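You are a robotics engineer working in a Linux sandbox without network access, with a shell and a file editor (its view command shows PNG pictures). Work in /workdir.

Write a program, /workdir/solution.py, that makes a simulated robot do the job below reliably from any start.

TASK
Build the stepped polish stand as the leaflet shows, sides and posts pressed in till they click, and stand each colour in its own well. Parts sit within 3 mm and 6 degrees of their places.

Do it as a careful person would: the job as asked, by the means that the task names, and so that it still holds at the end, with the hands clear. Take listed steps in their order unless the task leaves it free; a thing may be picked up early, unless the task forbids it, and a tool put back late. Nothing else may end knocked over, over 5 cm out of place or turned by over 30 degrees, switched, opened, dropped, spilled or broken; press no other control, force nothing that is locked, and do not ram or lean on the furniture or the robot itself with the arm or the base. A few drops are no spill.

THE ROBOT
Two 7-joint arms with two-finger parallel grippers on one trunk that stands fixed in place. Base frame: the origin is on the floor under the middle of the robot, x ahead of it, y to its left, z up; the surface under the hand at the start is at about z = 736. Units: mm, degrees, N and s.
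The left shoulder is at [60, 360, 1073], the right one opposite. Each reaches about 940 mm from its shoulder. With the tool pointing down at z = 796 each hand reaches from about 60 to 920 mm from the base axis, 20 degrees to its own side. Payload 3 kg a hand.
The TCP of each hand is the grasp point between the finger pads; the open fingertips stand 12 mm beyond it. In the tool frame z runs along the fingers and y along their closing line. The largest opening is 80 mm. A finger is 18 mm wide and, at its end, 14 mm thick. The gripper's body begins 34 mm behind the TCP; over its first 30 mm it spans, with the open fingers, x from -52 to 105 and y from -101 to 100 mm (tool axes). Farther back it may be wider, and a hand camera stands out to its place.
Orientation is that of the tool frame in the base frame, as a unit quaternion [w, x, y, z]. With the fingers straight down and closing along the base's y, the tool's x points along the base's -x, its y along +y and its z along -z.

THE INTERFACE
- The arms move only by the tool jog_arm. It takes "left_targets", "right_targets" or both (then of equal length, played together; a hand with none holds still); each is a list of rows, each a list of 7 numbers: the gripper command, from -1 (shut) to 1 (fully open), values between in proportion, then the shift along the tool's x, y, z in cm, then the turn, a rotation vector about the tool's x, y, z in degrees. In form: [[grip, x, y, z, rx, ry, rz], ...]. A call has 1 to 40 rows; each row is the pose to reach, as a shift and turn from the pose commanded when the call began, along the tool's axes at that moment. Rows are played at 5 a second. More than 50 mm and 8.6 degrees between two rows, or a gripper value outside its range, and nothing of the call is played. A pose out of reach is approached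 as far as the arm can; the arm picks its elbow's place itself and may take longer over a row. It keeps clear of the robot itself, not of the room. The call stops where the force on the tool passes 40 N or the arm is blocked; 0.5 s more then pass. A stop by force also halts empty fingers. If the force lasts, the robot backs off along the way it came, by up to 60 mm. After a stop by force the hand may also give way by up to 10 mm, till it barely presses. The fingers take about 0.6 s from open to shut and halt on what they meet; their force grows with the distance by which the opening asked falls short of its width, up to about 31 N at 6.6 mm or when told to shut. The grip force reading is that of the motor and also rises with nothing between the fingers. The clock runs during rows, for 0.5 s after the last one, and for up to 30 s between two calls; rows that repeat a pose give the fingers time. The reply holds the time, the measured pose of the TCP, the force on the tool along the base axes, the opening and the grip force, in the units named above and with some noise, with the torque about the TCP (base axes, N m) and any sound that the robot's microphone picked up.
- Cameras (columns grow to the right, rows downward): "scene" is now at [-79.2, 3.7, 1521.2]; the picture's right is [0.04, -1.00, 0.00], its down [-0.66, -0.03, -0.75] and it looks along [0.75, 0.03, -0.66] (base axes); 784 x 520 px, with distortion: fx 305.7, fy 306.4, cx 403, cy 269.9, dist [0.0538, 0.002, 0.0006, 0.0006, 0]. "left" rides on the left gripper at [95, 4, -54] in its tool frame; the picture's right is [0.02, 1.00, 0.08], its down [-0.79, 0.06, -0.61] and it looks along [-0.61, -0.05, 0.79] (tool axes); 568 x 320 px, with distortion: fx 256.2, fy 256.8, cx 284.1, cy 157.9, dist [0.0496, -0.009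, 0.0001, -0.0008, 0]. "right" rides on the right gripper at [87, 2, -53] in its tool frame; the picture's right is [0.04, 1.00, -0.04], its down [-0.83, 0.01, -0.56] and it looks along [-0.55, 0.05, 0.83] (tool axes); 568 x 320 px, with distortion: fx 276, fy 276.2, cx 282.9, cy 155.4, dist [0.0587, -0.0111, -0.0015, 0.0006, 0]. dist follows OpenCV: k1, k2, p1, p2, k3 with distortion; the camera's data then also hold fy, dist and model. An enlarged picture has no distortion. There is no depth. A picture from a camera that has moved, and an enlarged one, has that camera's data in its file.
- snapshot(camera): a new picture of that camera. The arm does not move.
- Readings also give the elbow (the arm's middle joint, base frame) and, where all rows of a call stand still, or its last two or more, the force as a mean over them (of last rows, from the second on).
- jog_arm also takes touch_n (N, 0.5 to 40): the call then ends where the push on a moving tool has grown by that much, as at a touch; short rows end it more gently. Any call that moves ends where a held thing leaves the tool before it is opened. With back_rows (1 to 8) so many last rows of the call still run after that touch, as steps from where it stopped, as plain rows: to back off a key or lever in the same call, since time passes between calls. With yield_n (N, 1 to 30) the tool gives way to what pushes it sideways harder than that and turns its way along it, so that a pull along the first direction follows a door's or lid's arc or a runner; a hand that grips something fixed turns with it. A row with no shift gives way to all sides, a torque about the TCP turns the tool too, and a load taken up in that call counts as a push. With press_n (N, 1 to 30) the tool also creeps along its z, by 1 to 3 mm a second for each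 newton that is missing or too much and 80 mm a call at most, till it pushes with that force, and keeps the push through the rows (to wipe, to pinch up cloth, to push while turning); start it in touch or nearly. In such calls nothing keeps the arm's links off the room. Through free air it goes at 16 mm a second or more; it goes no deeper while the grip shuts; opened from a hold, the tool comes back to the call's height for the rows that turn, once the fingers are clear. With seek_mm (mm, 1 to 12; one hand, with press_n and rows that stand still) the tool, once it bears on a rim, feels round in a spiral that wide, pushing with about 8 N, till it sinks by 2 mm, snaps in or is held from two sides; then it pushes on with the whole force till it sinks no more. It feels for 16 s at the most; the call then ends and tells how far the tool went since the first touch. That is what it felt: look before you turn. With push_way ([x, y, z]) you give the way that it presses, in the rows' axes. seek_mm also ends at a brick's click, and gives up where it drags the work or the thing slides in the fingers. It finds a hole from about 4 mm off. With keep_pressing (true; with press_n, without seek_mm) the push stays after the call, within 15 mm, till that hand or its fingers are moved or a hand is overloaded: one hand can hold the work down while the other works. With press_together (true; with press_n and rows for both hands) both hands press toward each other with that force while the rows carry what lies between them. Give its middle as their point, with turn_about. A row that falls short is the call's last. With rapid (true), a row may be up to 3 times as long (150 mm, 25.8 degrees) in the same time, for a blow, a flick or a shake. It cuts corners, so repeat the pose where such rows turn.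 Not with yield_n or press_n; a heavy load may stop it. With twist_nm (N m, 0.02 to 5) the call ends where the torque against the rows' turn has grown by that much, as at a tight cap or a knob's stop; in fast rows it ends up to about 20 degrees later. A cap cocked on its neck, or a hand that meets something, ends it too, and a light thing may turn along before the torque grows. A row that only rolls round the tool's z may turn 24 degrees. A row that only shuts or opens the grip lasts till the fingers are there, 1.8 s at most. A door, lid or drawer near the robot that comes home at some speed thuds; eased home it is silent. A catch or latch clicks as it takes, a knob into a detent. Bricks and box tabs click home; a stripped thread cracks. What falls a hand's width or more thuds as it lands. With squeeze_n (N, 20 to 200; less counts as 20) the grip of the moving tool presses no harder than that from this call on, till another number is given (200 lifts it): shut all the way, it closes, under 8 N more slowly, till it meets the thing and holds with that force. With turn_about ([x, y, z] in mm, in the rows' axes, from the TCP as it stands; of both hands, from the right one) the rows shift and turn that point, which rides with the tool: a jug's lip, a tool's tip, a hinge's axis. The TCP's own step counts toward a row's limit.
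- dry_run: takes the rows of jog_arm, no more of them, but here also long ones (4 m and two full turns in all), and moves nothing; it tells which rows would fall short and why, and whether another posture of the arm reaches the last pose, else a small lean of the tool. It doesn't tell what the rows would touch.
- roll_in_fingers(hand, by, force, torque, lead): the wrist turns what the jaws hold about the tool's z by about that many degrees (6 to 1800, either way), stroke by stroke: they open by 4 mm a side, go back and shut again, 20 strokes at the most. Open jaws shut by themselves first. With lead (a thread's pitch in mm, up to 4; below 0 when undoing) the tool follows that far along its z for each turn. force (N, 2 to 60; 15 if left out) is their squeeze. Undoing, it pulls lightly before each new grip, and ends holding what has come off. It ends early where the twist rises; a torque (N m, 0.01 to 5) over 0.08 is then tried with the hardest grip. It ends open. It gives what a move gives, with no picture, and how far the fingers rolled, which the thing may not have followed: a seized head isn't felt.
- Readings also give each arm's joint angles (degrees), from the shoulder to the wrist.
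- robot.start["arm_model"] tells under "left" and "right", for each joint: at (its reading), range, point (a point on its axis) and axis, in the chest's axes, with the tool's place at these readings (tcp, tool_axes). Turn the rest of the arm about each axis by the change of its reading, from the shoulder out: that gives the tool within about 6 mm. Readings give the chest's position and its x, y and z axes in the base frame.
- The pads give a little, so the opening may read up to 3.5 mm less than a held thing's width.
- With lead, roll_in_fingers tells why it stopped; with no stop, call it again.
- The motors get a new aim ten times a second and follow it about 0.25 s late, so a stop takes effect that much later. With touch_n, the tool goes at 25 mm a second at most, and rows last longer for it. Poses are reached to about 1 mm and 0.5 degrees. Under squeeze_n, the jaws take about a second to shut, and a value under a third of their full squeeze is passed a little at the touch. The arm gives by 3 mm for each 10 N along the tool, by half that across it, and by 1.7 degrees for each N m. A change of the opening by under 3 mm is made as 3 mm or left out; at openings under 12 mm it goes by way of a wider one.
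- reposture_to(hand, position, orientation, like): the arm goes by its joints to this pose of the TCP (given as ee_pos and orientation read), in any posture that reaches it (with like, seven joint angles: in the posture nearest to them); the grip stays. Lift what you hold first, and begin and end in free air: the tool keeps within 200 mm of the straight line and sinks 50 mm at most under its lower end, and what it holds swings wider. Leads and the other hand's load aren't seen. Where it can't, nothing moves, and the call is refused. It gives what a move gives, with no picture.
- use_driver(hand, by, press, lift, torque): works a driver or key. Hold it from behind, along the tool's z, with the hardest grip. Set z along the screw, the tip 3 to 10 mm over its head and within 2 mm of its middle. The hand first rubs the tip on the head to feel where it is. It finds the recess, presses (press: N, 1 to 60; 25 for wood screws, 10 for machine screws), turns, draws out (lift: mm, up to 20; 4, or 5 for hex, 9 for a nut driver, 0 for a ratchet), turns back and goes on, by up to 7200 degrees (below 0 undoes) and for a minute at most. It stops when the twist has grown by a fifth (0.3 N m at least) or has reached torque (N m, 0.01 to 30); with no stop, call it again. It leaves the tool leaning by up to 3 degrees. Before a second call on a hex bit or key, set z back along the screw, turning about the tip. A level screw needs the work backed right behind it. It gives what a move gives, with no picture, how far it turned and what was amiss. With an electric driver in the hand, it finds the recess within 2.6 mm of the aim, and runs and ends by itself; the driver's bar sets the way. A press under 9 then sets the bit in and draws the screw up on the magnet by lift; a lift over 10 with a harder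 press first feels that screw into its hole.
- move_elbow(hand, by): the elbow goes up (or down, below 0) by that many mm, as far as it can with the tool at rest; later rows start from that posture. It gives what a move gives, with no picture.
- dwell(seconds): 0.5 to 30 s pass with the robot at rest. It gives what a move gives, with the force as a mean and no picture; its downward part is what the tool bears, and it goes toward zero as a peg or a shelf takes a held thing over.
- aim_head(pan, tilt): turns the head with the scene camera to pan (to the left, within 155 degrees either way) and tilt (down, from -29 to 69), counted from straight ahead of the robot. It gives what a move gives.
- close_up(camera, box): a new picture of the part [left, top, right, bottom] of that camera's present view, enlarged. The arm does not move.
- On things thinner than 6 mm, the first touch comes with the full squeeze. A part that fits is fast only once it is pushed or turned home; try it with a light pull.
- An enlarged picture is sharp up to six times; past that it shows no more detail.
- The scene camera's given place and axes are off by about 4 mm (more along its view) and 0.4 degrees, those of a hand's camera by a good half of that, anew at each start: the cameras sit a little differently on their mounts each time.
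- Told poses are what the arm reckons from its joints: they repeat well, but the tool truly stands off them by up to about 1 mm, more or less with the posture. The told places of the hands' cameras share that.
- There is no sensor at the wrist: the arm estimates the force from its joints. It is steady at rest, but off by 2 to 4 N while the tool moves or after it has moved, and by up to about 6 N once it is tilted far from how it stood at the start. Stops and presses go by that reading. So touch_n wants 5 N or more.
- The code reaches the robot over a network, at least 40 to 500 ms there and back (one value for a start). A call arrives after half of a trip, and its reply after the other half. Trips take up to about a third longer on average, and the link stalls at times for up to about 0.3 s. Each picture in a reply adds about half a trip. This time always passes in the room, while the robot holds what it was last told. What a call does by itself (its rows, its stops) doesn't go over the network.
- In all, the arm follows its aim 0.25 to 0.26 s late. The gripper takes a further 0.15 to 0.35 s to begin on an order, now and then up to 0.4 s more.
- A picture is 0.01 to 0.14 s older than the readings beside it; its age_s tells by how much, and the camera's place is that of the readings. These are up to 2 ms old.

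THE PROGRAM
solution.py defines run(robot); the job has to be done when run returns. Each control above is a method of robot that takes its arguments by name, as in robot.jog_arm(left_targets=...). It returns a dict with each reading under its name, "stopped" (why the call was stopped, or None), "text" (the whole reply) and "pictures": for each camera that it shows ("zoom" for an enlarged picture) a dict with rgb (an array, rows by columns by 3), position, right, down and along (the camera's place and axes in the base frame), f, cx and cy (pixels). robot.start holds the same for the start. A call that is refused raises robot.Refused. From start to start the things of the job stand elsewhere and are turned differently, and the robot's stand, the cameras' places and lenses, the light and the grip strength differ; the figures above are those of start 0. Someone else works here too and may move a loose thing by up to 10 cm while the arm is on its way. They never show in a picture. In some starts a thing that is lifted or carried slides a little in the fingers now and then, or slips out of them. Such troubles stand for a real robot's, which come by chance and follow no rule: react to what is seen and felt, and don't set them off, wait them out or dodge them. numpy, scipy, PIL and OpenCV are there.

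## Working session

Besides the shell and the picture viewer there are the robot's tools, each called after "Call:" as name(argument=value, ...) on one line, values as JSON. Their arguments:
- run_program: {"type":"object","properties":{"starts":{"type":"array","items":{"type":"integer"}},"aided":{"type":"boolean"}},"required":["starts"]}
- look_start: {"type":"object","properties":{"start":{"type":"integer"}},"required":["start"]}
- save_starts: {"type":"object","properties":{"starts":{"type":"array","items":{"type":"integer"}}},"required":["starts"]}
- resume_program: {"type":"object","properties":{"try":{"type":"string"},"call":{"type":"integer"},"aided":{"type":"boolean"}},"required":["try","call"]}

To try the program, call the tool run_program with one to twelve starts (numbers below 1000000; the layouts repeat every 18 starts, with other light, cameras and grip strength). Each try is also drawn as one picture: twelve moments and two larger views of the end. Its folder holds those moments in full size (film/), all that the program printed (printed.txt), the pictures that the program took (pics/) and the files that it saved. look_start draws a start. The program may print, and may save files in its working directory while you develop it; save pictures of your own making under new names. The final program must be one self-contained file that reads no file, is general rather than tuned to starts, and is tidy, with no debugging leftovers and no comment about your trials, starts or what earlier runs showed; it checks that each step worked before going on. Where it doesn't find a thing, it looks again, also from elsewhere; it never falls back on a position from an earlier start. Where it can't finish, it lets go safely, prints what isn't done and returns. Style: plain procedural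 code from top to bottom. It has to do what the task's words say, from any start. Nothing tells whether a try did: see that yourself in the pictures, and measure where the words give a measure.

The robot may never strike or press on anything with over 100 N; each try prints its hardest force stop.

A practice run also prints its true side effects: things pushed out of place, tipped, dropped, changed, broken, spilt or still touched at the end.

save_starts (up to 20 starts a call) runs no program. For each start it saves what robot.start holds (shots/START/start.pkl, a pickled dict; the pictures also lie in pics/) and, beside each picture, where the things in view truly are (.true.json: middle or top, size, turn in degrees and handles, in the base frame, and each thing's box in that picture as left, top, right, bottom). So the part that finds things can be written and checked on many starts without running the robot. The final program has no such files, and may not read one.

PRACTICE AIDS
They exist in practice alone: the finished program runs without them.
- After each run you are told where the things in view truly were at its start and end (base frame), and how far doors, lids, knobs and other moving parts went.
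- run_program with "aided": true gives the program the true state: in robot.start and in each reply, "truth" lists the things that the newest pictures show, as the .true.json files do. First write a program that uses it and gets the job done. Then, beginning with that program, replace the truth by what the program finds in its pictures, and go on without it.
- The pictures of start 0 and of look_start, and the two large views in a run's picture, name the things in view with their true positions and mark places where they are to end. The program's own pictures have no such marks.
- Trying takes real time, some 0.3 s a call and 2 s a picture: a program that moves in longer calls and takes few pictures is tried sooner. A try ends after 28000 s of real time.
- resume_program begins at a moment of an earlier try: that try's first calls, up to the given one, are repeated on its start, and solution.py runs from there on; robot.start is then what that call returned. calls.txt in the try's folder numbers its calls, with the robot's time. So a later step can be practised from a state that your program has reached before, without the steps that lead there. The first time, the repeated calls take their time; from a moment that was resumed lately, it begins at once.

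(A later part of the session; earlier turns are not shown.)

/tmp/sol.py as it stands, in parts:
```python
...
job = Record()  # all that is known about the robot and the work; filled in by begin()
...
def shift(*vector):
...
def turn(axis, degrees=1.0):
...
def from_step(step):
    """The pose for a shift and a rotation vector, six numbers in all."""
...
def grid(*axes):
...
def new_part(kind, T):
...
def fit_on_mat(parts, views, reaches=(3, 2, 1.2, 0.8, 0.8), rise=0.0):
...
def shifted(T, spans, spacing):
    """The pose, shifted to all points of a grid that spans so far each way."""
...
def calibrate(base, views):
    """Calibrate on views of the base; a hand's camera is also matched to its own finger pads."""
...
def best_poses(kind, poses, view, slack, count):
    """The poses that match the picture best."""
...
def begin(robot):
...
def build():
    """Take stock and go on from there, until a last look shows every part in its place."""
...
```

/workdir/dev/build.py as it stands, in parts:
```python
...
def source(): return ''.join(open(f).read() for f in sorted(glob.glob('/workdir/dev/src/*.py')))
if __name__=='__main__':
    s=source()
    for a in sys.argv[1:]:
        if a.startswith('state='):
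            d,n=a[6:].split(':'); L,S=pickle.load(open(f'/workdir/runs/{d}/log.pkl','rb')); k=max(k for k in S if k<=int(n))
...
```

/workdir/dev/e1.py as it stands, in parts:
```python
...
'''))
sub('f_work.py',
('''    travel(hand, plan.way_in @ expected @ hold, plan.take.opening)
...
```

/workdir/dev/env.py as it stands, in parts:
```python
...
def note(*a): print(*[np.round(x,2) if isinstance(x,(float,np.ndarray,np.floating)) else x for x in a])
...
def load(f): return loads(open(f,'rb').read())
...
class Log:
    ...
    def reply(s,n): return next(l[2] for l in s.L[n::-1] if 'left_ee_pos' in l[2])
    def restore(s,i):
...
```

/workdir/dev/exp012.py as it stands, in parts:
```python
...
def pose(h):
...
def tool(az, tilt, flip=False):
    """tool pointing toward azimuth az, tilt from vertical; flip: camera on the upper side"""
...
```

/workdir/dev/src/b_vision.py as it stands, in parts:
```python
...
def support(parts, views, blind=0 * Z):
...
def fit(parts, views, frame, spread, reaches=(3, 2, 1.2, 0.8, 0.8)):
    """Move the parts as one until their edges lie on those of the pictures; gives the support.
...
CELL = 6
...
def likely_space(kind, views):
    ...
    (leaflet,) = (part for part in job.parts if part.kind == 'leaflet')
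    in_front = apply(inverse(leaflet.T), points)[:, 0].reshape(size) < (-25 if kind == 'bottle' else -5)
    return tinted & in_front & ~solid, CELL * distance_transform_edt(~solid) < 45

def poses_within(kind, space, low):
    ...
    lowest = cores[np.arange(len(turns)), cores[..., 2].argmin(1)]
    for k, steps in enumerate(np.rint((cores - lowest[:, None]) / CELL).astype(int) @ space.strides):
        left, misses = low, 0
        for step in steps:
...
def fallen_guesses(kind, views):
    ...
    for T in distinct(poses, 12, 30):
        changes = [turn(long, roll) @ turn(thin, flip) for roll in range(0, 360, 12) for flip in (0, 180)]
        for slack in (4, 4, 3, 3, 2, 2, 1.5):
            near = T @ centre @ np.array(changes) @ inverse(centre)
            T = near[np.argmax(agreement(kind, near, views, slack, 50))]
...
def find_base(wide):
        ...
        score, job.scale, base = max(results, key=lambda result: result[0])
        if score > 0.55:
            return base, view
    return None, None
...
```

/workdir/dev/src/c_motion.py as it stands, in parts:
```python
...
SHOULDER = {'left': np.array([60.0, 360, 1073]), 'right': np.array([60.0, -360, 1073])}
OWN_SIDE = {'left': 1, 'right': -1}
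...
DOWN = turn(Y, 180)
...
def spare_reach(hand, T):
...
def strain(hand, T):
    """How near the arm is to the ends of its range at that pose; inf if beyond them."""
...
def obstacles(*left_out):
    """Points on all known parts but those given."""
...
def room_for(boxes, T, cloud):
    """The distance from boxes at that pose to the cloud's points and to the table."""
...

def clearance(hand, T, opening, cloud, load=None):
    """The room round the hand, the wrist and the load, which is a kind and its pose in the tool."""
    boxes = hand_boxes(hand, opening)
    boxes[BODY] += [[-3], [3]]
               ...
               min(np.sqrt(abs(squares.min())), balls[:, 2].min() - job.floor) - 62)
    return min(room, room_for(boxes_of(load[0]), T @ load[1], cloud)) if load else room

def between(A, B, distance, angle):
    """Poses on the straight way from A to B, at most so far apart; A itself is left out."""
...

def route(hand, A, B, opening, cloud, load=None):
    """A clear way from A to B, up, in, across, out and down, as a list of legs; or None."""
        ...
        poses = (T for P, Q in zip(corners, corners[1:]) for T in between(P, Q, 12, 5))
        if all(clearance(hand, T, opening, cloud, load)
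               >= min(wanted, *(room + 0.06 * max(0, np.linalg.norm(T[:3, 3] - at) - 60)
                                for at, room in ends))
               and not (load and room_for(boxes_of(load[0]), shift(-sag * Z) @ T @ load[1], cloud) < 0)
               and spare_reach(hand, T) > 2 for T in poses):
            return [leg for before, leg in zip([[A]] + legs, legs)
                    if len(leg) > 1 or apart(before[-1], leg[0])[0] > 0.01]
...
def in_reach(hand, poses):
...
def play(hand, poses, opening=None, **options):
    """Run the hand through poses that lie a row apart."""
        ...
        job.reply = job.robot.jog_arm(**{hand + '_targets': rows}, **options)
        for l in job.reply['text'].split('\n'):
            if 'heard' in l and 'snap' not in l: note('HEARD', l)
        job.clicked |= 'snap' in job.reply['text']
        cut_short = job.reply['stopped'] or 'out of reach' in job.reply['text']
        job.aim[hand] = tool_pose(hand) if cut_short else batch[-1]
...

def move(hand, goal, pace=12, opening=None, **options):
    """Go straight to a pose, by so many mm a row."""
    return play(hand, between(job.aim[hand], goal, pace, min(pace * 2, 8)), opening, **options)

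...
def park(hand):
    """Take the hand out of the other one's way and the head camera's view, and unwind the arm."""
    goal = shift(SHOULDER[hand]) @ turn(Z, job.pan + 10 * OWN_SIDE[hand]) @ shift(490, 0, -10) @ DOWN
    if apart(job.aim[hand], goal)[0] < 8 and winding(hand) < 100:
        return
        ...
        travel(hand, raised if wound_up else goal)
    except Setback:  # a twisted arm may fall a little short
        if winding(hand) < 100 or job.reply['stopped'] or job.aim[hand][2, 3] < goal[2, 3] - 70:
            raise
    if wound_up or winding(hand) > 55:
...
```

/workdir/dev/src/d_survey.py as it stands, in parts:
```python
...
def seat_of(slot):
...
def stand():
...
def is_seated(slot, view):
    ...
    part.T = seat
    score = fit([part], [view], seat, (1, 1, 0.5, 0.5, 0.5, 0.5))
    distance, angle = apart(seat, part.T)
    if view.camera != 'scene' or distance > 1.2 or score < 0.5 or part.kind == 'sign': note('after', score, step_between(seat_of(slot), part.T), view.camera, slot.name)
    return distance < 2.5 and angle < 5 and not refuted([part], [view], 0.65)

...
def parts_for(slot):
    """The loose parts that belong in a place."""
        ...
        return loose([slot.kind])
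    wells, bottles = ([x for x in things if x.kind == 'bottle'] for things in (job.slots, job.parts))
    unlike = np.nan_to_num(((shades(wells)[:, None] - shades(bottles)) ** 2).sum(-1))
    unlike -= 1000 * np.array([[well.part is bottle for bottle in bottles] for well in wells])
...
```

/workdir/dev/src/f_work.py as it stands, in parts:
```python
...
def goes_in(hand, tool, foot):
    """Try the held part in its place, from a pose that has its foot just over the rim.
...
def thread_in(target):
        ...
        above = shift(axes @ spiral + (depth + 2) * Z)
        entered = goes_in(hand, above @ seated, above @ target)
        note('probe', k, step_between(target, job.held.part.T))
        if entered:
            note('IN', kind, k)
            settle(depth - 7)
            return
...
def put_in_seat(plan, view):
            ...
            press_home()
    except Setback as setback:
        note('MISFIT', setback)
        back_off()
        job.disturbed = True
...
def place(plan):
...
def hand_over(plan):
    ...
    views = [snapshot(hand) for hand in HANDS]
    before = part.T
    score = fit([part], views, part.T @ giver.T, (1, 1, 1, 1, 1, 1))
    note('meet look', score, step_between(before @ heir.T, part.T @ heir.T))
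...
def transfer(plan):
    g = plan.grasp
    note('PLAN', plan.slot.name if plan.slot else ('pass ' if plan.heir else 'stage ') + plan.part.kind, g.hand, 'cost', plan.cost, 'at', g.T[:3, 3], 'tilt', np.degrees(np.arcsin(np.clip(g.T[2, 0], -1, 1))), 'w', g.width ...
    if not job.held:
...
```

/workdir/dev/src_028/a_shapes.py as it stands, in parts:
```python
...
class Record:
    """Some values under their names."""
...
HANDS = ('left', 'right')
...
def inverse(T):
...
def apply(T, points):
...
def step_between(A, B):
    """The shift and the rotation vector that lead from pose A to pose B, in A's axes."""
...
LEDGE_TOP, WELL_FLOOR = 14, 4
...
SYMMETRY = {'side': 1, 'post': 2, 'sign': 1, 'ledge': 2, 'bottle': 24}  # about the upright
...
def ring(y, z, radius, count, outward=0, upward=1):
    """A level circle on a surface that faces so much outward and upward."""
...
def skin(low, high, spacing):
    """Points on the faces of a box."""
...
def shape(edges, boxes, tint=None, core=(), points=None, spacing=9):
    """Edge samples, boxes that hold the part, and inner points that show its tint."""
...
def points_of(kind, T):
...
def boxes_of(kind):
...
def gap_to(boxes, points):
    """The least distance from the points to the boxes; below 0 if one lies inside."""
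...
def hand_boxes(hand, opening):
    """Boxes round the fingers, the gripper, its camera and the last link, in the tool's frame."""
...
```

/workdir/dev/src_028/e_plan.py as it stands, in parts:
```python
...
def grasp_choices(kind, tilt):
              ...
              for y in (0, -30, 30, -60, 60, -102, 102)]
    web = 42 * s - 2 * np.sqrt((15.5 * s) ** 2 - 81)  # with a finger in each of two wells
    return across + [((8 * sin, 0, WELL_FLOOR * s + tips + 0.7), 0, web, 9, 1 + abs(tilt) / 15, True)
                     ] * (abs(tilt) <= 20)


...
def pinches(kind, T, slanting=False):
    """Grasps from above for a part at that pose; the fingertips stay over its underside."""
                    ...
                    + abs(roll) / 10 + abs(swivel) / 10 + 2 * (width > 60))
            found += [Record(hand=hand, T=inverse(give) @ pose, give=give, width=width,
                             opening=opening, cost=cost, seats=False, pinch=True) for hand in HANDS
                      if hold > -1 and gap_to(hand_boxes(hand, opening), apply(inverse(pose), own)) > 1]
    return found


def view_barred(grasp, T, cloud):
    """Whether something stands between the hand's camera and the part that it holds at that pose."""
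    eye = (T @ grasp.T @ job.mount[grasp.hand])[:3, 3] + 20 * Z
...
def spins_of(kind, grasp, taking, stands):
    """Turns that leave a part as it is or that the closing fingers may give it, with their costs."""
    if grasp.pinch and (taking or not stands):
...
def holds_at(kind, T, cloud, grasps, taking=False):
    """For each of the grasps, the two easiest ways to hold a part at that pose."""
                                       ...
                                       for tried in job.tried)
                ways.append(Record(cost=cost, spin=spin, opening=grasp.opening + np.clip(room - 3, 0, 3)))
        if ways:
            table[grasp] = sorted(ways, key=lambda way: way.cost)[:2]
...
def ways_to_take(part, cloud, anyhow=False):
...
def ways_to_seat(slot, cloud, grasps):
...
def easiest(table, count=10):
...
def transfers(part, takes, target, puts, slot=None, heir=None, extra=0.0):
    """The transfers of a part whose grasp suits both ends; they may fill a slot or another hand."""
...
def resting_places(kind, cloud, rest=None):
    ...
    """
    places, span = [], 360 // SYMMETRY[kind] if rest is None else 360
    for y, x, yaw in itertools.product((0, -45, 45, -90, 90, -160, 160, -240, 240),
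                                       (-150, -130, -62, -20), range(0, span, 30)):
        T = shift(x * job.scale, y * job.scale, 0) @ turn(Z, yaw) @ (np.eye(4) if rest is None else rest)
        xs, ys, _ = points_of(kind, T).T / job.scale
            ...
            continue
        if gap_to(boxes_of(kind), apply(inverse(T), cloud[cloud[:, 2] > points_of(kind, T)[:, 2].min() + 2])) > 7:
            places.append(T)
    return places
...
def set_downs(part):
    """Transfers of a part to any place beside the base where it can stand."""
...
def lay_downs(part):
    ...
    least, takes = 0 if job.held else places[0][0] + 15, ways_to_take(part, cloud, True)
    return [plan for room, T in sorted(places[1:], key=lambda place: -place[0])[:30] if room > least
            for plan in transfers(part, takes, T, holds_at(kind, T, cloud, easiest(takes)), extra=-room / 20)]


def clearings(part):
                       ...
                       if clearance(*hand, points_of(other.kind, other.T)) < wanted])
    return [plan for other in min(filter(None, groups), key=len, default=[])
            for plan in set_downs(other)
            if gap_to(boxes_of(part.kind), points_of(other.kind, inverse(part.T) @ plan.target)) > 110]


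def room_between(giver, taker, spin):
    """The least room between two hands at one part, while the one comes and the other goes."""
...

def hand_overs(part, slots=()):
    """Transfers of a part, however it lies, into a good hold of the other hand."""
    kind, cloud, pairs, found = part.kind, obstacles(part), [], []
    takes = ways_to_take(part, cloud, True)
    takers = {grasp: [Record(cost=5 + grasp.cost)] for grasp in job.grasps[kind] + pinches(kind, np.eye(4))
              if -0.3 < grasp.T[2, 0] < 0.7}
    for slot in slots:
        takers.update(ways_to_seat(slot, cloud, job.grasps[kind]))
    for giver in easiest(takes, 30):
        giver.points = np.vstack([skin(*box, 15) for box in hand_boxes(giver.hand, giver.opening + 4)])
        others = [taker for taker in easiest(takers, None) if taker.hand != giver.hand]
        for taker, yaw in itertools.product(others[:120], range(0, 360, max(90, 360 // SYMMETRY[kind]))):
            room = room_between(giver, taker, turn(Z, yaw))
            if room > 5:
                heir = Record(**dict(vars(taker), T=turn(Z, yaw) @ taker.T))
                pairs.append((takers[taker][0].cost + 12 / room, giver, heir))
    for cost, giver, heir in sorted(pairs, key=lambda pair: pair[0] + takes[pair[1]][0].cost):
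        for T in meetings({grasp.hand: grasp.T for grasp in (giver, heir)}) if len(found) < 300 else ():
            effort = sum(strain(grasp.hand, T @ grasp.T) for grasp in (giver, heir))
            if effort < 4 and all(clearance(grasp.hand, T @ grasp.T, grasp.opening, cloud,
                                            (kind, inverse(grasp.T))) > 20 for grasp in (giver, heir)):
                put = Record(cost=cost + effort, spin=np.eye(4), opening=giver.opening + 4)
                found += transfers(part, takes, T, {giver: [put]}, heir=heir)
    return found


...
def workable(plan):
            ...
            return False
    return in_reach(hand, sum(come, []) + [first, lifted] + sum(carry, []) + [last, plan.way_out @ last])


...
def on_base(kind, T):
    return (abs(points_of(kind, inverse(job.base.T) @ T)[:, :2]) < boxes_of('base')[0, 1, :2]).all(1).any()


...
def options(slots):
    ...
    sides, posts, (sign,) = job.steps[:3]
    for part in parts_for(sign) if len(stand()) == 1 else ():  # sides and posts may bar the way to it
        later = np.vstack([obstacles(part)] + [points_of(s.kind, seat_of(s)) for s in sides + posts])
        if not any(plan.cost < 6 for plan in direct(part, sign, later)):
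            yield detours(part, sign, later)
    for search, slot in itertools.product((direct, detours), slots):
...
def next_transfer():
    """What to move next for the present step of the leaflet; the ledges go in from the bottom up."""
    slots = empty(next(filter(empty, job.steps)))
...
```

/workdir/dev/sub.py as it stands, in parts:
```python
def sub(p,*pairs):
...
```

```bash
cd /workdir/dev; export OMP_NUM_THREADS=1; cat > t59.py <<'E'
from env import *
g=Log('028_start118'); begin(g)
for k,T in ((1,shift(618,440,745)@turn(Z,6)),(2,shift(602,440,745)@turn(Z,-66)),(13,shift(751,178,745)@turn(Z,13-90)),(13,shift(751,178,745)@turn(Z,13+180))):
    view=g.view(k); job.scale=1
    T = best_poses('base', shifted(T, (50, 50, 0), 5), view, 8, 1)[0]
    near = grid(*[np.arange(-15, 16, 3)] * 2, [0], [0], [0], np.arange(-6, 7, 2))
    near = np.array([T @ from_step(step) for step in near]); r=[]
    for job.scale in np.arange(0.89, 1.08, 0.015):
        base = new_part('base', best_poses('base', near, view, 3, 1)[0]); r.append(fit_on_mat([base], [view]))
    print(k,max(r))
out=[]
for d in sorted(glob.glob('/workdir/runs/02[678]_*')):
    g=Log(d.split('/')[-1]); k=12 if d.endswith('118') else 0
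    g.restore(k+3); vs=[g.view(k+i) for i in (1,3,4,5,6)]; out.append('%s:%.2f/%.3f'%(d.split('start')[-1],calibrate(job.base,vs),job.scale))
print(*out)
E
python3 t59.py
```

```text
1 0.29104694648390306
2 0.2873155753751351
13 0.36567436865926284
13 0.5708997796415022
21:0.92/0.997 22:0.98/0.942 30:0.94/0.940 32:0.94/0.953 23:0.93/0.976 26:0.92/0.931 27:0.97/0.958 29:0.87/0.988 31:0.93/0.966 33:0.94/0.975 34:0.92/0.981 35:0.94/0.981 109:0.94/0.969 111:0.94/0.999 114:0.91/0.965 115:0.96/0.963 116:0.87/0.928 118:0.91/0.989 120:0.91/0.940 124:0.93/0.984
```

Call:
resume_program(try="028_start116", call=286)

```text
start 116: the program ran to its end; ended at 1447 s after 486 calls; force stops 0; side effects: none; picture: runs/032_start116/film.png
truly, at the start (base frame, mm): header sign middle [586.0, 645.0, 768.0], turned 121.0 degrees; bottle ledge middle [417.0, 528.0, 749.0], turned -59.0 degrees; green tester bottle middle [708.0, 253.0, 778.0], turned 165.0 degrees; beige tester bottle middle [772.0, 149.0, 778.0], turned -25.0 degrees; pink tester bottle middle [786.0, 96.0, 778.0], turned 164.0 degrees; red tester bottle middle [658.0, 163.0, 778.0], turned 25.0 degrees; bottle ledge middle [473.0, 571.0, 749.0], turned 118.0 degrees; blue tester bottle middle [699.0, 45.0, 778.0], turned -51.0 degrees; teal tester bottle middle [602.0, 184.0, 778.0], turned -100.0 degrees; black tester bottle middle [662.0, 96.0, 778.0], turned -167.0 degrees; orange tester bottle middle [741.0, 39.0, 778.0], turned 62.0 degrees; bottle ledge middle [523.0, 620.0, 749.0], turned 127.0 degrees; purple tester bottle middle [623.0, 121.0, 778.0], turned 136.0 degrees; white tester bottle middle [702.0, 108.0, 778.0], turned 176.0 degrees; brown tester bottle middle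 [639.0, 210.0, 778.0], turned 153.0 degrees; yellow tester bottle middle [745.0, 193.0, 778.0], turned 162.0 degrees
truly, at the end (base frame, mm): header sign middle [699.0, 420.0, 931.0], turned 121.0 degrees; bottle ledge middle [667.0, 400.0, 837.0], turned -59.0 degrees; green tester bottle middle [563.0, 405.0, 813.0], turned 127.0 degrees; beige tester bottle middle [583.0, 371.0, 813.0], turned 53.0 degrees; pink tester bottle middle [602.0, 338.0, 813.0], turned -152.0 degrees; red tester bottle middle [623.0, 305.0, 813.0], turned 162.0 degrees; bottle ledge middle [592.0, 355.0, 781.0], turned 121.0 degrees; blue tester bottle middle [599.0, 428.0, 841.0], turned 120.0 degrees; teal tester bottle middle [620.0, 394.0, 841.0], turned -98.0 degrees; black tester bottle middle [641.0, 361.0, 841.0], turned -132.0 degrees; orange tester bottle middle [660.0, 328.0, 841.0], turned 107.0 degrees; bottle ledge middle [630.0, 378.0, 809.0], turned 121.0 degrees; purple tester bottle middle [637.0, 449.0, 869.0], turned -147.0 degrees; white tester bottle middle [658.0, 417.0, 869.0], turned -164.0 degrees; brown tester bottle middle [678.0, 384.0, 869.0], turned 72.0 degrees; yellow tester bottle middle [698.0, 350.0, 869.0], turned 172.0 degrees
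```

```bash
cd /workdir/dev; python3 brief.py '032*'; head -8 ../runs/032_start116/printed.txt | cut -c1-170; grep -E "PLAN|REPOST" ../runs/032_start116/printed.txt | cut -c1-120
```

```text
== 032_start116 probes bo0 bo0 bo0 bo0 bo0 bo0 bo0 bo0 bo0 bo0 bo0 bo0 | pick look 0.65 in hand 0.52 stand 0.75 after 0.67 | cpu 224
    [3 571s] HEARD heard: thud < 
    [3 571s] SETBACK the bottle is not in the fingers [66.7, 17.2, -33.2, 106.7, 133.3, -25.5, -88.4] < 
    [18 604s] missing {'bottle': 1} < 
    [139 883s] PLAN pass bottle right cost 9.68 at [ -0.88 -10.21  23.73] tilt -87.23 w 26.49 [ 0.    0.   57.63] <  pass bottle right
[3 571s] HEARD heard: thud
[3 571s] LOST 24.8 15.8
[3 571s] SETBACK the bottle is not in the fingers [66.7, 17.2, -33.2, 106.7, 133.3, -25.5, -88.4]
[5 576s] REPOSTURE [31.3, -0.5, -4.5, 123.3, -25.9, 45.9, 55.1]
[9 581s] stand from head 0.92 [-0.43 -0.17 -0.    0.    0.   -0.03]
[9 581s]    follow bottle [742.06  37.97 743.75] 0.85 [-2.36 -1.09  0.  ]
[18 604s]    best bottle 0.57
[18 604s] missing {'bottle': 1}
[5 576s] REPOSTURE [31.3, -0.5, -4.5, 123.3, -25.9, 45.9, 55.1]
[29 642s] REPOSTURE [-18.5, -9.8, -20.0, 130.4, -3.9, 58.9, 2.9]
[39 692s] PLAN stage bottle left cost 1.29 at [ 0.    0.   57.63] tilt -0.0 w 15.8 None
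[62 729s] PLAN stage bottle left cost 1.35 at [ 0.    0.   57.63] tilt -0.0 w 15.8 None
[86 778s] PLAN stage bottle left cost 2.6 at [ 0.    0.   57.63] tilt -0.0 w 15.8 None
[112 826s] PLAN stage bottle left cost 2.75 at [ 0.    0.   57.63] tilt -0.0 w 15.8 None
[139 883s] PLAN pass bottle right cost 9.68 at [ -0.88 -10.21  23.73] tilt -87.23 w 26.49 [ 0.    0.   57.63]
[166 932s] PLAN stage bottle left cost 0.24 at [-0.   -0.07 57.49] tilt -0.13 w 15.8 None
[186 959s] PLAN bottle 1 of the top ledge left cost 8.2 at [ 0.    0.   64.63] tilt 10.0 w 15.8 None
[209 1000s] PLAN bottle 2 of the top ledge left cost 4.17 at [ 0.    0.   57.63] tilt -30.0 w 15.8 None
[233 1042s] PLAN bottle 3 of the top ledge left cost 6.37 at [ 0.    0.   57.63] tilt 40.0 w 15.8 None
[259 1083s] PLAN bottle 4 of the top ledge left cost 5.08 at [ 0.    0.   57.63] tilt -30.0 w 15.8 None
[284 1122s] PLAN bottle 1 of the middle ledge left cost 1.3 at [ 0.    0.   57.63] tilt -10.0 w 15.8 None
[308 1162s] PLAN bottle 2 of the middle ledge left cost 2.38 at [ 0.    0.   57.63] tilt -10.0 w 15.8 None
[334 1200s] PLAN bottle 3 of the middle ledge left cost 2.35 at [ 0.    0.   57.63] tilt -10.0 w 15.8 None
[359 1236s] PLAN bottle 4 of the middle ledge left cost 1.64 at [ 0.    0.   57.63] tilt -10.0 w 15.8 None
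[385 1276s] PLAN bottle 1 of the bottom ledge left cost 2.81 at [ 0.    0.   57.63] tilt -10.0 w 15.8 None
[409 1314s] PLAN bottle 2 of the bottom ledge left cost 2.35 at [ 0.    0.   57.63] tilt -10.0 w 15.8 None
[435 1358s] PLAN bottle 3 of the bottom ledge left cost 2.41 at [ 0.    0.   57.63] tilt -10.0 w 15.8 None
[456 1395s] PLAN bottle 4 of the bottom ledge left cost 1.86 at [ 0.    0.   57.63] tilt -10.0 w 15.8 None
[483 1446s] REPOSTURE [-20.7, -9.7, -17.8, 130.5, -3.3, 58.8, 2.7]
```

```bash
cd /workdir/dev
cat src/a_shapes.py; grep -n "note(" src/*.py | grep -v ":[0-9]*: *note(" | cut -c1-170; awk 'length>100 && $0 !~ /note\(/ {print FILENAME":"FNR":"length}' src/*.py | tr '\n' ' '
```

```text
"""Build the stepped polish stand and stand each bottle in the well that the leaflet gives it.

Every part is found by matching a model of its edges to the pictures. It is looked at again
before it is gripped, once more in the fingers above its place, and after it is let go.
Lengths are in mm and angles in degrees; poses are 4 x 4 matrices in the robot's base frame.
A part's own frame has its origin in the middle of its underside, x towards the back of the
finished stand and y towards its left.
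"""
import itertools

import cv2
import numpy as np
from scipy.linalg import block_diag
from scipy.ndimage import distance_transform_edt
from scipy.optimize import linear_sum_assignment
from scipy.spatial.transform import Rotation


class Record:
    """Some values under their names."""

    def __init__(self, **values):
        vars(self).update(values)


X, Y, Z = np.eye(3)
HANDS = ('left', 'right')
CAMERAS = ('scene',) + HANDS
job = Record()  # all that is known about the robot and the work; filled in by begin()


# ---------------------------------------------------------------- poses

def shift(*vector):
    T = np.eye(4)
    T[:3, 3] = np.ravel(vector)
    return T


def turn(axis, degrees=1.0):
    T = np.eye(4)
    T[:3, :3] = cv2.Rodrigues(np.radians(np.asarray(axis, float) * degrees))[0]
    return T


def inverse(T):
    return np.linalg.inv(T)


def apply(T, points):
    return points @ T[:3, :3].T + T[:3, 3]


def from_step(step):
    """The pose for a shift and a rotation vector, six numbers in all."""
    return shift(step[:3]) @ turn(step[3:])


def step_between(A, B):
    """The shift and the rotation vector that lead from pose A to pose B, in A's axes."""
    T = inverse(A) @ B
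    return np.r_[T[:3, 3], Rotation.from_matrix(T[:3, :3]).as_rotvec(degrees=True)]


def apart(A, B):
    """The distance and the angle between two poses."""
    step = step_between(A, B)
    return np.linalg.norm(step[:3]), np.linalg.norm(step[3:])


def unit(v):
    return v / np.maximum(np.sqrt((v * v).sum(-1, keepdims=True)), 1e-9)


def bearing(v):
    return np.degrees(np.arctan2(v[1], v[0]))


def wrapped(degrees):
    return (degrees + 180) % 360 - 180


def grid(*axes):
    return np.stack(np.meshgrid(*axes, indexing='ij'), -1).reshape(-1, len(axes)).astype(float)


# ---------------------------------------------------------------- the parts' shapes
# Sizes are those of the kit's design; job.scale is the measured size of the kit on the table.
# An edge sample holds a point, the edge's direction, the normals of the two faces that meet
# there and, for the outline of a round surface, its radius round that point.

STEPS = ((-47, 26), (0, 56), (47, 86))  # a side's steps: middle and height
BASE_TOP, SEAT_FLOOR = 20, 8
GROOVE_X, GROOVE_Y, SOCKET_X, SOCKET_Y = -14, 100, 74, 70
POST_TOP, FORK_FLOOR = 184, 167.5
LEDGE_TOP, WELL_FLOOR = 14, 4
WELLS_Y = (63, 21, -21, -63)
CAP_TOP = 76
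SYMMETRY = {'side': 1, 'post': 2, 'sign': 1, 'ledge': 2, 'bottle': 24}  # about the upright


def line(a, b, normal1, normal2, count=None):
    a, b = np.array(a, float), np.array(b, float)
    count = count or int(2 + np.linalg.norm(b - a) ** 0.6)
    points = a + (b - a) * np.linspace(0.08, 0.92, count)[:, None]
    return np.c_[points, np.tile(np.r_[unit(b - a), normal1, normal2, 0], (count, 1))]


def rectangle(x0, x1, y0, y1, z, face=Z, outward=1):
    """The four edges of a level face, or with outward = -1 of a hole in it."""
    return [line((x0, y0, z), (x1, y0, z), face, -outward * Y),
            line((x0, y1, z), (x1, y1, z), face, outward * Y),
            line((x0, y0, z), (x0, y1, z), face, -outward * X),
            line((x1, y0, z), (x1, y1, z), face, outward * X)]


def uprights(x, facing, half, z0, z1):
    return [line((x, s * half, z0), (x, s * half, z1), facing * X, s * Y) for s in (-1, 1)]


def ring(y, z, radius, count, outward=0, upward=1):
    """A level circle on a surface that faces so much outward and upward."""
    angle = np.arange(count) * 2 * np.pi / count
    out = np.c_[np.cos(angle), np.sin(angle), 0 * angle]
    normal = unit(outward * out + upward * Z)
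    return np.c_[(0, y, z) + radius * out, np.cross(Z, out), normal, normal, 0 * angle]


def flanks(x, heights, radii, count):
    """The two outlines of an upright cone."""
    return [np.linspace(*(np.r_[x, 0, z, Z, Z, Z, s * r] for z, r in zip(heights, radii)), count)
            for s in (-1, 1)]


def skin(low, high, spacing):
    """Points on the faces of a box."""
    points = grid(*(np.linspace(a, b, int((b - a) / spacing) + 2) for a, b in zip(low, high)))
    return points[(np.isclose(points, low) | np.isclose(points, high)).any(1)]


def shape(edges, boxes, tint=None, core=(), points=None, spacing=9):
    """Edge samples, boxes that hold the part, and inner points that show its tint."""
    if points is None:
        points = np.vstack([skin(low, high, spacing) for low, high in boxes])
    return Record(edges=np.vstack(edges), boxes=np.array(boxes, float), tint=tint,
                  core=np.array(core, float), points=points)


def base_shape():
    edges = rectangle(-92, 92, -115, 115, BASE_TOP)
    for s in (-1, 1):
        for x, y, a, b in ((GROOVE_X, s * GROOVE_Y, 71, 5), (SOCKET_X, s * SOCKET_Y, 8.5, 8.5)):
            edges += rectangle(x - a, x + a, y - b, y + b, BASE_TOP, outward=-1)
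    return shape(edges, [((-92, -115, 0), (92, 115, BASE_TOP))], 'wood',
                 grid((-80, 0, 80), (-90, -30, 30, 90), [BASE_TOP]))


def side_shape():
    half, below = 4.4, 0
    edges = rectangle(-70.3, 70.3, -half, half, 0, -Z) + uprights(70.3, 1, half, 0, 86)
    edges.append(line((70.3, -half, 86), (70.3, half, 86), Z, X))
    boxes, core = [], []
    for x, top in STEPS:
        edges += rectangle(x - 23.4, x + 23.4, -half, half, top)[:3]
        edges += uprights(x - 23.4, -1, half, below, top) + flanks(x, (top + 2, top + 8), (3, 3), 3)
        boxes += [((x - 23.4, -half, 0), (x + 23.4, half, top)),
                  ((x - 2.6, -2.6, top), (x + 2.6, 2.6, top + 12))]
        core += [(x + dx, 0, top - dz) for dx, dz in ((-17, 6), (17, 6), (0, 16))]
        below = top
    return shape(edges, boxes, 'pink', core + [(62, 0, 50), (35, 0, 45), (62, 0, 25)])


def post_shape():
    half, floor, top = 7.85, FORK_FLOOR, POST_TOP
    edges = rectangle(-half, half, -half, half, 0, -Z)
    for s in (-1, 1):
        edges += uprights(s * half, s, half, 0, top) + uprights(s * 2.9, -s, half, floor, top - 2)
        edges += [line((s * x, -half, z), (s * x, half, z), Z, face) for x, z, face in
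                  ((half, top, s * X), (4.7, top, Z), (2.9, top - 2, -s * X))]
        edges.append(line((-2.9, s * half, floor), (2.9, s * half, floor), Z, s * Y))
        edges.append(line((s * half, -half, floor), (s * half, half, floor), s * X, s * X, 4))
    boxes = [((-half, -half, 0), (half, half, floor)), ((-half, -half, floor), (-3.3, half, top)),
             ((3.3, -half, floor), (half, half, top))]
    return shape(edges, boxes, 'wood', grid([0], [0], np.linspace(178, 35, 12)),
                 skin(boxes[0][0], boxes[2][1], 9))


def sign_shape():
    edges = rectangle(-2.5, 2.5, -100, 100, 54) + rectangle(-2.5, 2.5, -100, 100, 0, -Z)
    edges += uprights(-2.5, -1, 100, 0, 54) + uprights(2.5, 1, 100, 0, 54)
    edges += [line((2.5 * s, -100, 18.5), (2.5 * s, 100, 18.5), s * X, s * X) for s in (-1, 1)]
    return shape(edges, [((-2.5, -100, 0), (2.5, 100, 54))], 'pink',
                 grid([0], (-92, 92, -72, 72), (8, 13)))


def ledge_shape():
    edges = rectangle(-22, 22, -113, 113, LEDGE_TOP)
    edges += [samples[::3] for samples in rectangle(-22, 22, -113, 113, 0, -Z)]
    edges += [ring(y, LEDGE_TOP, 15.5, 20) for y in WELLS_Y]
    edges += [ring(y, z, 3.65, 10, 0, up) for y in (-GROOVE_Y, GROOVE_Y)
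              for z, up in ((0, -1), (LEDGE_TOP, 1))]
    box = (-22, -113, 0), (22, 113, LEDGE_TOP)
    points = np.vstack([skin(*box, 9)] + [ring(y, LEDGE_TOP, 15.5, 20)[:, :3] for y in WELLS_Y])
    for y in WELLS_Y:
        points = points[np.hypot(points[:, 0], points[:, 1] - y) > 15.4]
    return shape(edges, [box], 'wood', grid((-15, 15), (-104, 104, -63, 63, -21, 21), [9]), points)


def bottle_shape():
    edges = [ring(0, CAP_TOP, 8, 20, -1, 0.6), ring(0, 72.5, 8.3, 20, 1, 0.3),
             ring(0, 39.8, 8.9, 16, 1, -0.3), ring(0, 1.2, 13.8, 16, 1, -0.3)]
    edges += flanks(0, (49, 71), (8.9, 8.3), 7) + flanks(0, (6, 30), (14, 14.55), 7)
    profile = ((0, 13.5), (12, 14), (24, 14.3), (35, 14.5), (48, 9), (62, 8.5), (76, 8.3))
    return shape(edges, [((-14.5, -14.5, 0), (14.5, 14.5, 39)), ((-9, -9, 39), (9, 9, 76))], 'odd',
                 grid([0], [0], (20, 44, 50, 56, 62, 68)), np.vstack([ring(0, z, r, 14)[:, :3] for z, r in profile]))


def on_chart(x, y):
    """Where the leaflet's view from above shows the point x, y of the base."""
    return np.stack([0 * x, 0.369 * y - 100.3, 0.369 * x + 44.7], -1)


def leaflet_shape():
    """An A3 board with the frames of the steps and the outline of the view from above."""
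    strokes = [((0, -200, z), (0, 200, z)) for z in (6.5, 94, 180, 267)]
    strokes += [((0, y, 94 if abs(y) == 100 else 6.5), (0, y, 267)) for y in range(-200, 201, 100)]
    board = np.array([(0, 209, 0), (0, -209, 0), (0, -209, 298), (0, 209, 298)])
    chart = on_chart(np.array([-92, -92, 92, 92]), np.array([115, -115, -115, 115]))
    for corners in (board, chart):
        strokes += zip(corners, np.roll(corners, 1, 0))
    return shape([line(a, b, -X, -X, 14) for a, b in strokes], [((0, -210, 0), (3, 210, 298))],
                 spacing=14)


def pads_shape():
    """The pads of the open fingers, in the tool's frame."""
    strokes = np.array([((8.7, 49.3, -4.4), (8.7, 49.2, 8.5)), ((8.7, 42, 9.15), (8.7, 48, 9.15)),
                        ((8.7, 42, -5.65), (8.7, 48, -5.65)), ((-8.7, 42, -5.6), (-8.7, 48, -5.6))])
    edges = [line(a, b, X, X, 8) for a, b in np.concatenate([strokes, strokes * (1, -1, 1)])]
    return shape(edges, [((-9, -54, -6), (9, 54, 12))])


SHAPES = {'base': base_shape(), 'side': side_shape(), 'post': post_shape(), 'sign': sign_shape(),
          'ledge': ledge_shape(), 'bottle': bottle_shape(), 'leaflet': leaflet_shape(),
          'pads': pads_shape()}


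def new_part(kind, T):
    return Record(kind=kind, T=T, placed=False, colour=None, votes=np.zeros(4))


def size_of(kind):
    return 1.0 if kind in ('leaflet', 'pads') else job.scale


def points_of(kind, T):
    return apply(T, SHAPES[kind].points * size_of(kind))


def boxes_of(kind):
    return SHAPES[kind].boxes * size_of(kind)


def gap_to(boxes, points):
    """The least distance from the points to the boxes; below 0 if one lies inside."""
    if not len(points):
        return np.inf
    out = np.maximum(boxes[:, None, 0] - points, points - boxes[:, None, 1])
    return (np.sqrt((np.maximum(out, 0) ** 2).sum(-1)) + np.minimum(out.max(-1), 0)).min()


FINGERS, BODY = slice(8), slice(8, None)  # among a hand's boxes


def hand_boxes(hand, opening):
    """Boxes round the fingers, the gripper, its camera and the last link, in the tool's frame."""
    y, camera = opening / 2, job.mount[hand][:3, 3]
    finger = np.array([((-9, y, -9), (9, y + 14, 12)), ((-10, y + 1, -16), (10, y + 18, -9)),
                       ((-10, y + 1, -23), (10, y + 21.5, -16)), ((-11, y + 1, -36), (11, y + 27, -23))])
    mirrored = np.sort(finger * (1, -1, 1), axis=1)
    body = [((-21, -102, -56), (21, 102, -34)), ((-31, -103, -101), (31, 103, -56)),
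            ((-53, -26, -92), (-20, 26, -43)), (camera - (24, 18, 27), camera + (21, 18, 17)),
            ((30, -10, -104), (90, 10, -60)),
            ((-45, -28, -165), (45, 28, -100)), ((-28, -45, -165), (28, 45, -100)),
            ((0, 0, -165), (72, 72, -122))]
    return np.concatenate([finger, mirrored, body])
src/b_vision.py:298:    if gone or part.T is not known: note('   weak' if gone else '   follow', part.kind, known[:3, 3], score, (part.T - known)[:3, 3])
src/c_motion.py:194:            if 'heard' in l and 'snap' not in l: note('HEARD', l)
src/d_survey.py:146:    if view.camera != 'scene' or distance > 1.2 or score < 0.5 or part.kind == 'sign': note('after', score, step_between(seat_of(slot), part.T), view.
src/a_shapes.py:215:117 src/a_shapes.py:279:105 src/b_vision.py:468:104 src/b_vision.py:479:101 src/b_vision.py:502:106 src/b_vision.py:506:101 src/c_motion.py:144:103 src/c_motion.py:267:101 src/d_survey.py:211:101 src/e_plan.py:37:101 src/e_plan.py:104:104 src/e_plan.py:109:101 src/e_plan.py:117:101 src/e_plan.py:140:106 src/e_plan.py:181:105 src/e_plan.py:189:114 src/e_plan.py:228:110 src/e_plan.py:242:103 src/e_plan.py:272:107 src/e_plan.py:277:103 src/e_plan.py:279:105 src/e_plan.py:285:104 src/e_plan.py:288:103 src/e_plan.py:348:105 src/e_plan.py:357:107 src/e_plan.py:383:102 src/e_plan.py:384:101 src/e_plan.py:396:101 
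```

```bash
cd /workdir/dev; export OMP_NUM_THREADS=1; cat > e3.py <<'E'
from sub import *
sub('a_shapes.py',
('''    return shape(edges, [((-14.5, -14.5, 0), (14.5, 14.5, 39)), ((-9, -9, 39), (9, 9, 76))], 'odd',
                 grid([0], [0], (20, 44, 50, 56, 62, 68)), np.vstack([ring(0, z, r, 14)[:, :3] for z, r in profile]))
''','''    return shape(edges, [((-14.5, -14.5, 0), (14.5, 14.5, 39)), ((-9, -9, 39), (9, 9, 76))], 'odd',
                 grid([0], [0], (20, 44, 50, 56, 62, 68)),
                 np.vstack([ring(0, z, radius, 14)[:, :3] for z, radius in profile]))
'''),
('''                       ((-10, y + 1, -23), (10, y + 21.5, -16)), ((-11, y + 1, -36), (11, y + 27, -23))])
''','''                       ((-10, y + 1, -23), (10, y + 21.5, -16)),
                       ((-11, y + 1, -36), (11, y + 27, -23))])
'''))
sub('b_vision.py',
("    if gone or part.T is not known: note('   weak' if gone else '   follow', part.kind, known[:3, 3], score, (part.T - known)[:3, 3])","    if gone or part.T is not known: note('   weak' if gone else '   follow', part.kind, known[:3, 3], score, (part.T - known)[:3, 3])  #D"),
('''    in_front = apply(inverse(leaflet.T), points)[:, 0].reshape(size) < (-25 if kind == 'bottle' else -5)
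''','''    margin = 25 if kind == 'bottle' else 5
    in_front = apply(inverse(leaflet.T), points)[:, 0].reshape(size) < -margin
'''),
('''    for k, steps in enumerate(np.rint((cores - lowest[:, None]) / CELL).astype(int) @ space.strides):
''','''    offsets = np.rint((cores - lowest[:, None]) / CELL).astype(int)
    for k, steps in enumerate(offsets @ space.strides):
'''),
('''        changes = [turn(long, roll) @ turn(thin, flip) for roll in range(0, 360, 12) for flip in (0, 180)]
''','''        changes = [turn(long, roll) @ turn(thin, flip)
                   for roll in range(0, 360, 12) for flip in (0, 180)]
'''),
("        if score > 0.55:\n            return base, view","        if score > 0.48:\n            return base, view"))
sub('c_motion.py',
('''        if all(clearance(hand, T, opening, cloud, load)
               >= min(wanted, *(room + 0.06 * max(0, np.linalg.norm(T[:3, 3] - at) - 60)
                                for at, room in ends))
               and not (load and room_for(boxes_of(load[0]), shift(-sag * Z) @ T @ load[1], cloud) < 0)
               and spare_reach(hand, T) > 2 for T in poses):
''','''        if all(clearance(hand, T, opening, cloud, load) >= min(wanted, room_near(ends, T))
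               and not (load and load_room(load, shift(-sag * Z) @ T, cloud) < 0)
               and spare_reach(hand, T) > 2 for T in poses):
'''),
('''def route(''','''def room_near(ends, T):
    """The most room that can be asked at a pose, given the places and the room at a way's ends."""
    return min(room + 0.06 * max(0, np.linalg.norm(T[:3, 3] - at) - 60) for at, room in ends)


def route('''),
('''def clearance(hand, T, opening, cloud, load=None):
    """The room round the hand, the wrist and the load, which is a kind and its pose in the tool."""
''','''def load_room(load, T, cloud):
    """The room round a load, which is a kind of part and its pose in the tool."""
    return room_for(boxes_of(load[0]), T @ load[1], cloud)


def clearance(hand, T, opening, cloud, load=None):
    """The room round the hand, the wrist and the load."""
'''),
("    return min(room, room_for(boxes_of(load[0]), T @ load[1], cloud)) if load else room","    return min(room, load_room(load, T, cloud)) if load else room"),
('''        for l in job.reply['text'].split('\\n'):
            if 'heard' in l and 'snap' not in l: note('HEARD', l)
''','''        for l in job.reply['text'].split('\\n'):  #D
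            if 'heard' in l and 'snap' not in l: note('HEARD', l)  #D
'''),
('''    goal = shift(SHOULDER[hand]) @ turn(Z, job.pan + 10 * OWN_SIDE[hand]) @ shift(490, 0, -10) @ DOWN
''','''    outward = shift(SHOULDER[hand]) @ turn(Z, job.pan + 10 * OWN_SIDE[hand])
    goal = outward @ shift(490, 0, -10) @ DOWN
'''),
("    return play(hand, between(job.aim[hand], goal, pace, min(pace * 2, 8)), opening, **options)","    play(hand, between(job.aim[hand], goal, pace, min(pace * 2, 8)), **options)"),
("def move(hand, goal, pace=12, opening=None, **options):","def move(hand, goal, pace=12, **options):"))
sub('d_survey.py',
("view.camera, slot.name)\n","view.camera, slot.name)  #D\n"),
("    score = fit([part], [view], seat, (1, 1, 0.5, 0.5, 0.5, 0.5))\n","    fit([part], [view], seat, (1, 1, 0.5, 0.5, 0.5, 0.5))\n    score = support([part], [view])  #D\n"),
('''    wells, bottles = ([x for x in things if x.kind == 'bottle'] for things in (job.slots, job.parts))
''','''    wells = [well for well in job.slots if well.kind == 'bottle']
    bottles = [part for part in job.parts if part.kind == 'bottle']
'''))
sub('e_plan.py',
('''    web = 42 * s - 2 * np.sqrt((15.5 * s) ** 2 - 81)  # with a finger in each of two wells
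    return across + [((8 * sin, 0, WELL_FLOOR * s + tips + 0.7), 0, web, 9, 1 + abs(tilt) / 15, True)
                     ] * (abs(tilt) <= 20)
''','''    web = 42 * s - 2 * np.sqrt((15.5 * s) ** 2 - 81)  # with a finger in each of two wells
    in_wells = (8 * sin, 0, WELL_FLOOR * s + tips + 0.7), 0, web, 9, 1 + abs(tilt) / 15, True
    return across + [in_wells] if abs(tilt) <= 20 else across
'''),
('''            found += [Record(hand=hand, T=inverse(give) @ pose, give=give, width=width,
                             opening=opening, cost=cost, seats=False, pinch=True) for hand in HANDS
                      if hold > -1 and gap_to(hand_boxes(hand, opening), apply(inverse(pose), own)) > 1]
''','''            found += [Record(hand=hand, T=inverse(give) @ pose, give=give, width=width,
                             opening=opening, cost=cost, seats=False, pinch=True)
                      for hand in HANDS if hold > -1
                      and gap_to(hand_boxes(hand, opening), apply(inverse(pose), own)) > 1]
'''),
('''"""Whether something stands between the hand's camera and the part that it holds at that pose."""''','''"""Whether something stands between the hand's camera and the part it holds at that pose."""'''),
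('''"""Turns that leave a part as it is or that the closing fingers may give it, with their costs."""''','''"""Turns that leave a part as it is or that the closing fingers give it, with their costs."""'''),
('''                ways.append(Record(cost=cost, spin=spin, opening=grasp.opening + np.clip(room - 3, 0, 3)))
''','''                opening = grasp.opening + np.clip(room - 3, 0, 3)
                ways.append(Record(cost=cost, spin=spin, opening=opening))
'''),
('''    places, span = [], 360 // SYMMETRY[kind] if rest is None else 360
''','''    rest, span = (np.eye(4), 360 // SYMMETRY[kind]) if rest is None else (rest, 360)
    places = []
'''),
(" @ turn(Z, yaw) @ (np.eye(4) if rest is None else rest)"," @ turn(Z, yaw) @ rest"),
('''        if gap_to(boxes_of(kind), apply(inverse(T), cloud[cloud[:, 2] > points_of(kind, T)[:, 2].min() + 2])) > 7:
''','''        beside = cloud[cloud[:, 2] > points_of(kind, T)[:, 2].min() + 2]
        if gap_to(boxes_of(kind), apply(inverse(T), beside)) > 7:
'''),
('''    return [plan for room, T in sorted(places[1:], key=lambda place: -place[0])[:30] if room > least
            for plan in transfers(part, takes, T, holds_at(kind, T, cloud, easiest(takes)), extra=-room / 20)]
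''','''    return [plan for room, T in sorted(places[1:], key=lambda place: -place[0])[:30] if room > least
            for plan in transfers(part, takes, T, holds_at(kind, T, cloud, easiest(takes)),
                                  extra=-room / 20)]
'''),
('''    return [plan for other in min(filter(None, groups), key=len, default=[])
            for plan in set_downs(other)
            if gap_to(boxes_of(part.kind), points_of(other.kind, inverse(part.T) @ plan.target)) > 110]
''','''    boxes, fewest = boxes_of(part.kind), min(filter(None, groups), key=len, default=[])
    return [plan for other in fewest for plan in set_downs(other)
            if gap_to(boxes, points_of(other.kind, inverse(part.T) @ plan.target)) > 110]
'''),
('''def hand_overs(part, slots=()):
    """Transfers of a part, however it lies, into a good hold of the other hand."""
    kind, cloud, pairs, found = part.kind, obstacles(part), [], []
    takes = ways_to_take(part, cloud, True)
    takers = {grasp: [Record(cost=5 + grasp.cost)] for grasp in job.grasps[kind] + pinches(kind, np.eye(4))
              if -0.3 < grasp.T[2, 0] < 0.7}
    for slot in slots:
        takers.update(ways_to_seat(slot, cloud, job.grasps[kind]))
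    for giver in easiest(takes, 30):
        giver.points = np.vstack([skin(*box, 15) for box in hand_boxes(giver.hand, giver.opening + 4)])
        others = [taker for taker in easiest(takers, None) if taker.hand != giver.hand]
        for taker, yaw in itertools.product(others[:120], range(0, 360, max(90, 360 // SYMMETRY[kind]))):
            room = room_between(giver, taker, turn(Z, yaw))
            if room > 5:
                heir = Record(**dict(vars(taker), T=turn(Z, yaw) @ taker.T))
                pairs.append((takers[taker][0].cost + 12 / room, giver, heir))
    for cost, giver, heir in sorted(pairs, key=lambda pair: pair[0] + takes[pair[1]][0].cost):
        for T in meetings({grasp.hand: grasp.T for grasp in (giver, heir)}) if len(found) < 300 else ():
            effort = sum(strain(grasp.hand, T @ grasp.T) for grasp in (giver, heir))
            if effort < 4 and all(clearance(grasp.hand, T @ grasp.T, grasp.opening, cloud,
                                            (kind, inverse(grasp.T))) > 20 for grasp in (giver, heir)):
                put = Record(cost=cost + effort, spin=np.eye(4), opening=giver.opening + 4)
                found += transfers(part, takes, T, {giver: [put]}, heir=heir)
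    return found
''','''def grasp_pairs(kind, givers, takers):
    """Grasps of the two hands that can hold a part together, with their costs, the best first."""
    pairs, yaws = [], range(0, 360, max(90, 360 // SYMMETRY[kind]))
    for giver in easiest(givers, 30):
        boxes = hand_boxes(giver.hand, giver.opening + 4)
        giver.points = np.vstack([skin(*box, 15) for box in boxes])
        others = [taker for taker in easiest(takers, None) if taker.hand != giver.hand]
        for taker, yaw in itertools.product(others[:120], yaws):
            room = room_between(giver, taker, turn(Z, yaw))
            if room > 5:
                heir = Record(**dict(vars(taker), T=turn(Z, yaw) @ taker.T))
                pairs.append((takers[taker][0].cost + 12 / room, giver, heir))
    return sorted(pairs, key=lambda pair: pair[0] + givers[pair[1]][0].cost)


def hand_overs(part, slots):
    """Transfers of a part, however it lies, into a good hold of the other hand."""
    kind, cloud, found = part.kind, obstacles(part), []
    takes = ways_to_take(part, cloud, True)
    grasps = job.grasps[kind] + pinches(kind, np.eye(4))
    takers = {g: [Record(cost=5 + g.cost)] for g in grasps if -0.3 < g.T[2, 0] < 0.7}
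    for slot in slots:
        takers.update(ways_to_seat(slot, cloud, job.grasps[kind]))
    for cost, giver, heir in grasp_pairs(kind, takes, takers):
        for T in meetings({g.hand: g.T for g in (giver, heir)}):
            effort = sum(strain(g.hand, T @ g.T) for g in (giver, heir))
            rooms = (clearance(g.hand, T @ g.T, g.opening, cloud, (kind, inverse(g.T)))
                     for g in (giver, heir))
            if effort < 4 and all(room > 20 for room in rooms):
                put = Record(cost=cost + effort, spin=np.eye(4), opening=giver.opening + 4)
                found += transfers(part, takes, T, {giver: [put]}, heir=heir)
        if len(found) >= 300:
            break
    return found
'''),
('''    return in_reach(hand, sum(come, []) + [first, lifted] + sum(carry, []) + [last, plan.way_out @ last])
''','''    legs = come + [[first, lifted]] + carry + [[last, plan.way_out @ last]]
    return in_reach(hand, sum(legs, []))
'''),
('''    return (abs(points_of(kind, inverse(job.base.T) @ T)[:, :2]) < boxes_of('base')[0, 1, :2]).all(1).any()
''','''    footprint = points_of(kind, inverse(job.base.T) @ T)[:, :2]
    return (abs(footprint) < boxes_of('base')[0, 1, :2]).all(1).any()
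'''),
('''    for part in parts_for(sign) if len(stand()) == 1 else ():  # sides and posts may bar the way to it
        later = np.vstack([obstacles(part)] + [points_of(s.kind, seat_of(s)) for s in sides + posts])
''','''    for part in parts_for(sign) if len(stand()) == 1 else ():
        frame = [points_of(slot.kind, seat_of(slot)) for slot in sides + posts]
        later = np.vstack([obstacles(part)] + frame)  # once they stand, they may bar the way to it
'''),
('''"""What to move next for the present step of the leaflet; the ledges go in from the bottom up."""''','''"""What to move next for the leaflet's present step; the ledges go in from the bottom up."""'''))
sub('f_work.py',
("    except Setback as setback:\n        note('MISFIT', setback)\n","    except Setback:\n        note('MISFIT', __import__('sys').exc_info()[1])\n"),
('''        entered = goes_in(hand, above @ seated, above @ target)
        note('probe', k, step_between(target, job.held.part.T))
        if entered:
            note('IN', kind, k)
''','''        if goes_in(hand, above @ seated, above @ target):
            note('IN', kind, k, step_between(target, job.held.part.T))
'''),
("    before = part.T\n    score = fit([part], views, part.T @ giver.T","    before = part.T  #D\n    score = fit([part], views, part.T @ giver.T"),
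("    g = plan.grasp\n","    g = plan.grasp  #D\n"))
E
python3 e3.py; python3 - <<'E'
s=open('/workdir/dev/build.py').read()
s=s.replace("    s=source()\n","    s=source()\n    if 'debug' not in sys.argv: s=''.join(l for l in s.splitlines(True) if not (l.strip().startswith('note(') or l.rstrip().endswith('#D')))\n")
open('/workdir/dev/build.py','w').write(s)
E
python3 build.py; python3 lint.py; grep -c "note(" ../solution.py; awk 'length>100' ../solution.py; grep -n "move(.*opening" src/*.py; python3 t11.py 20 8 f29_960 | cut -c1-400; python3 build.py debug; python3 lint.py
```

```text
2198 lines
unused set()
0
            changes = [np.eye(4), *map(from_step, job.random.normal(size=(120, 6)) * spread * slack)]
== 8 31 side:l3.4/w8 side:l2.5/w8 post:l1.1/w15 post:l2.9/w15 sign:l0.5/w5 ledg:l0.9/w41 ledg:l1.6/w17 ledg:l5.0/w41 bott:l6.1s bott:l4.3d bott:l5.9s bott:l6.4d bott:l1.3d bott:l2.5d bott:l3.2d bott:l1.8d bott:l1.2d bott:l2.3d bott:l2.3d bott:l1.9d  35s
== f29_960 [('bottle', -162, -96, 14, np.float64(-0.0))] bott=>:r6.9d[w17s](10s) bott>:l0.2d bott:l1.5d  13s
2259 lines
unused set()
```

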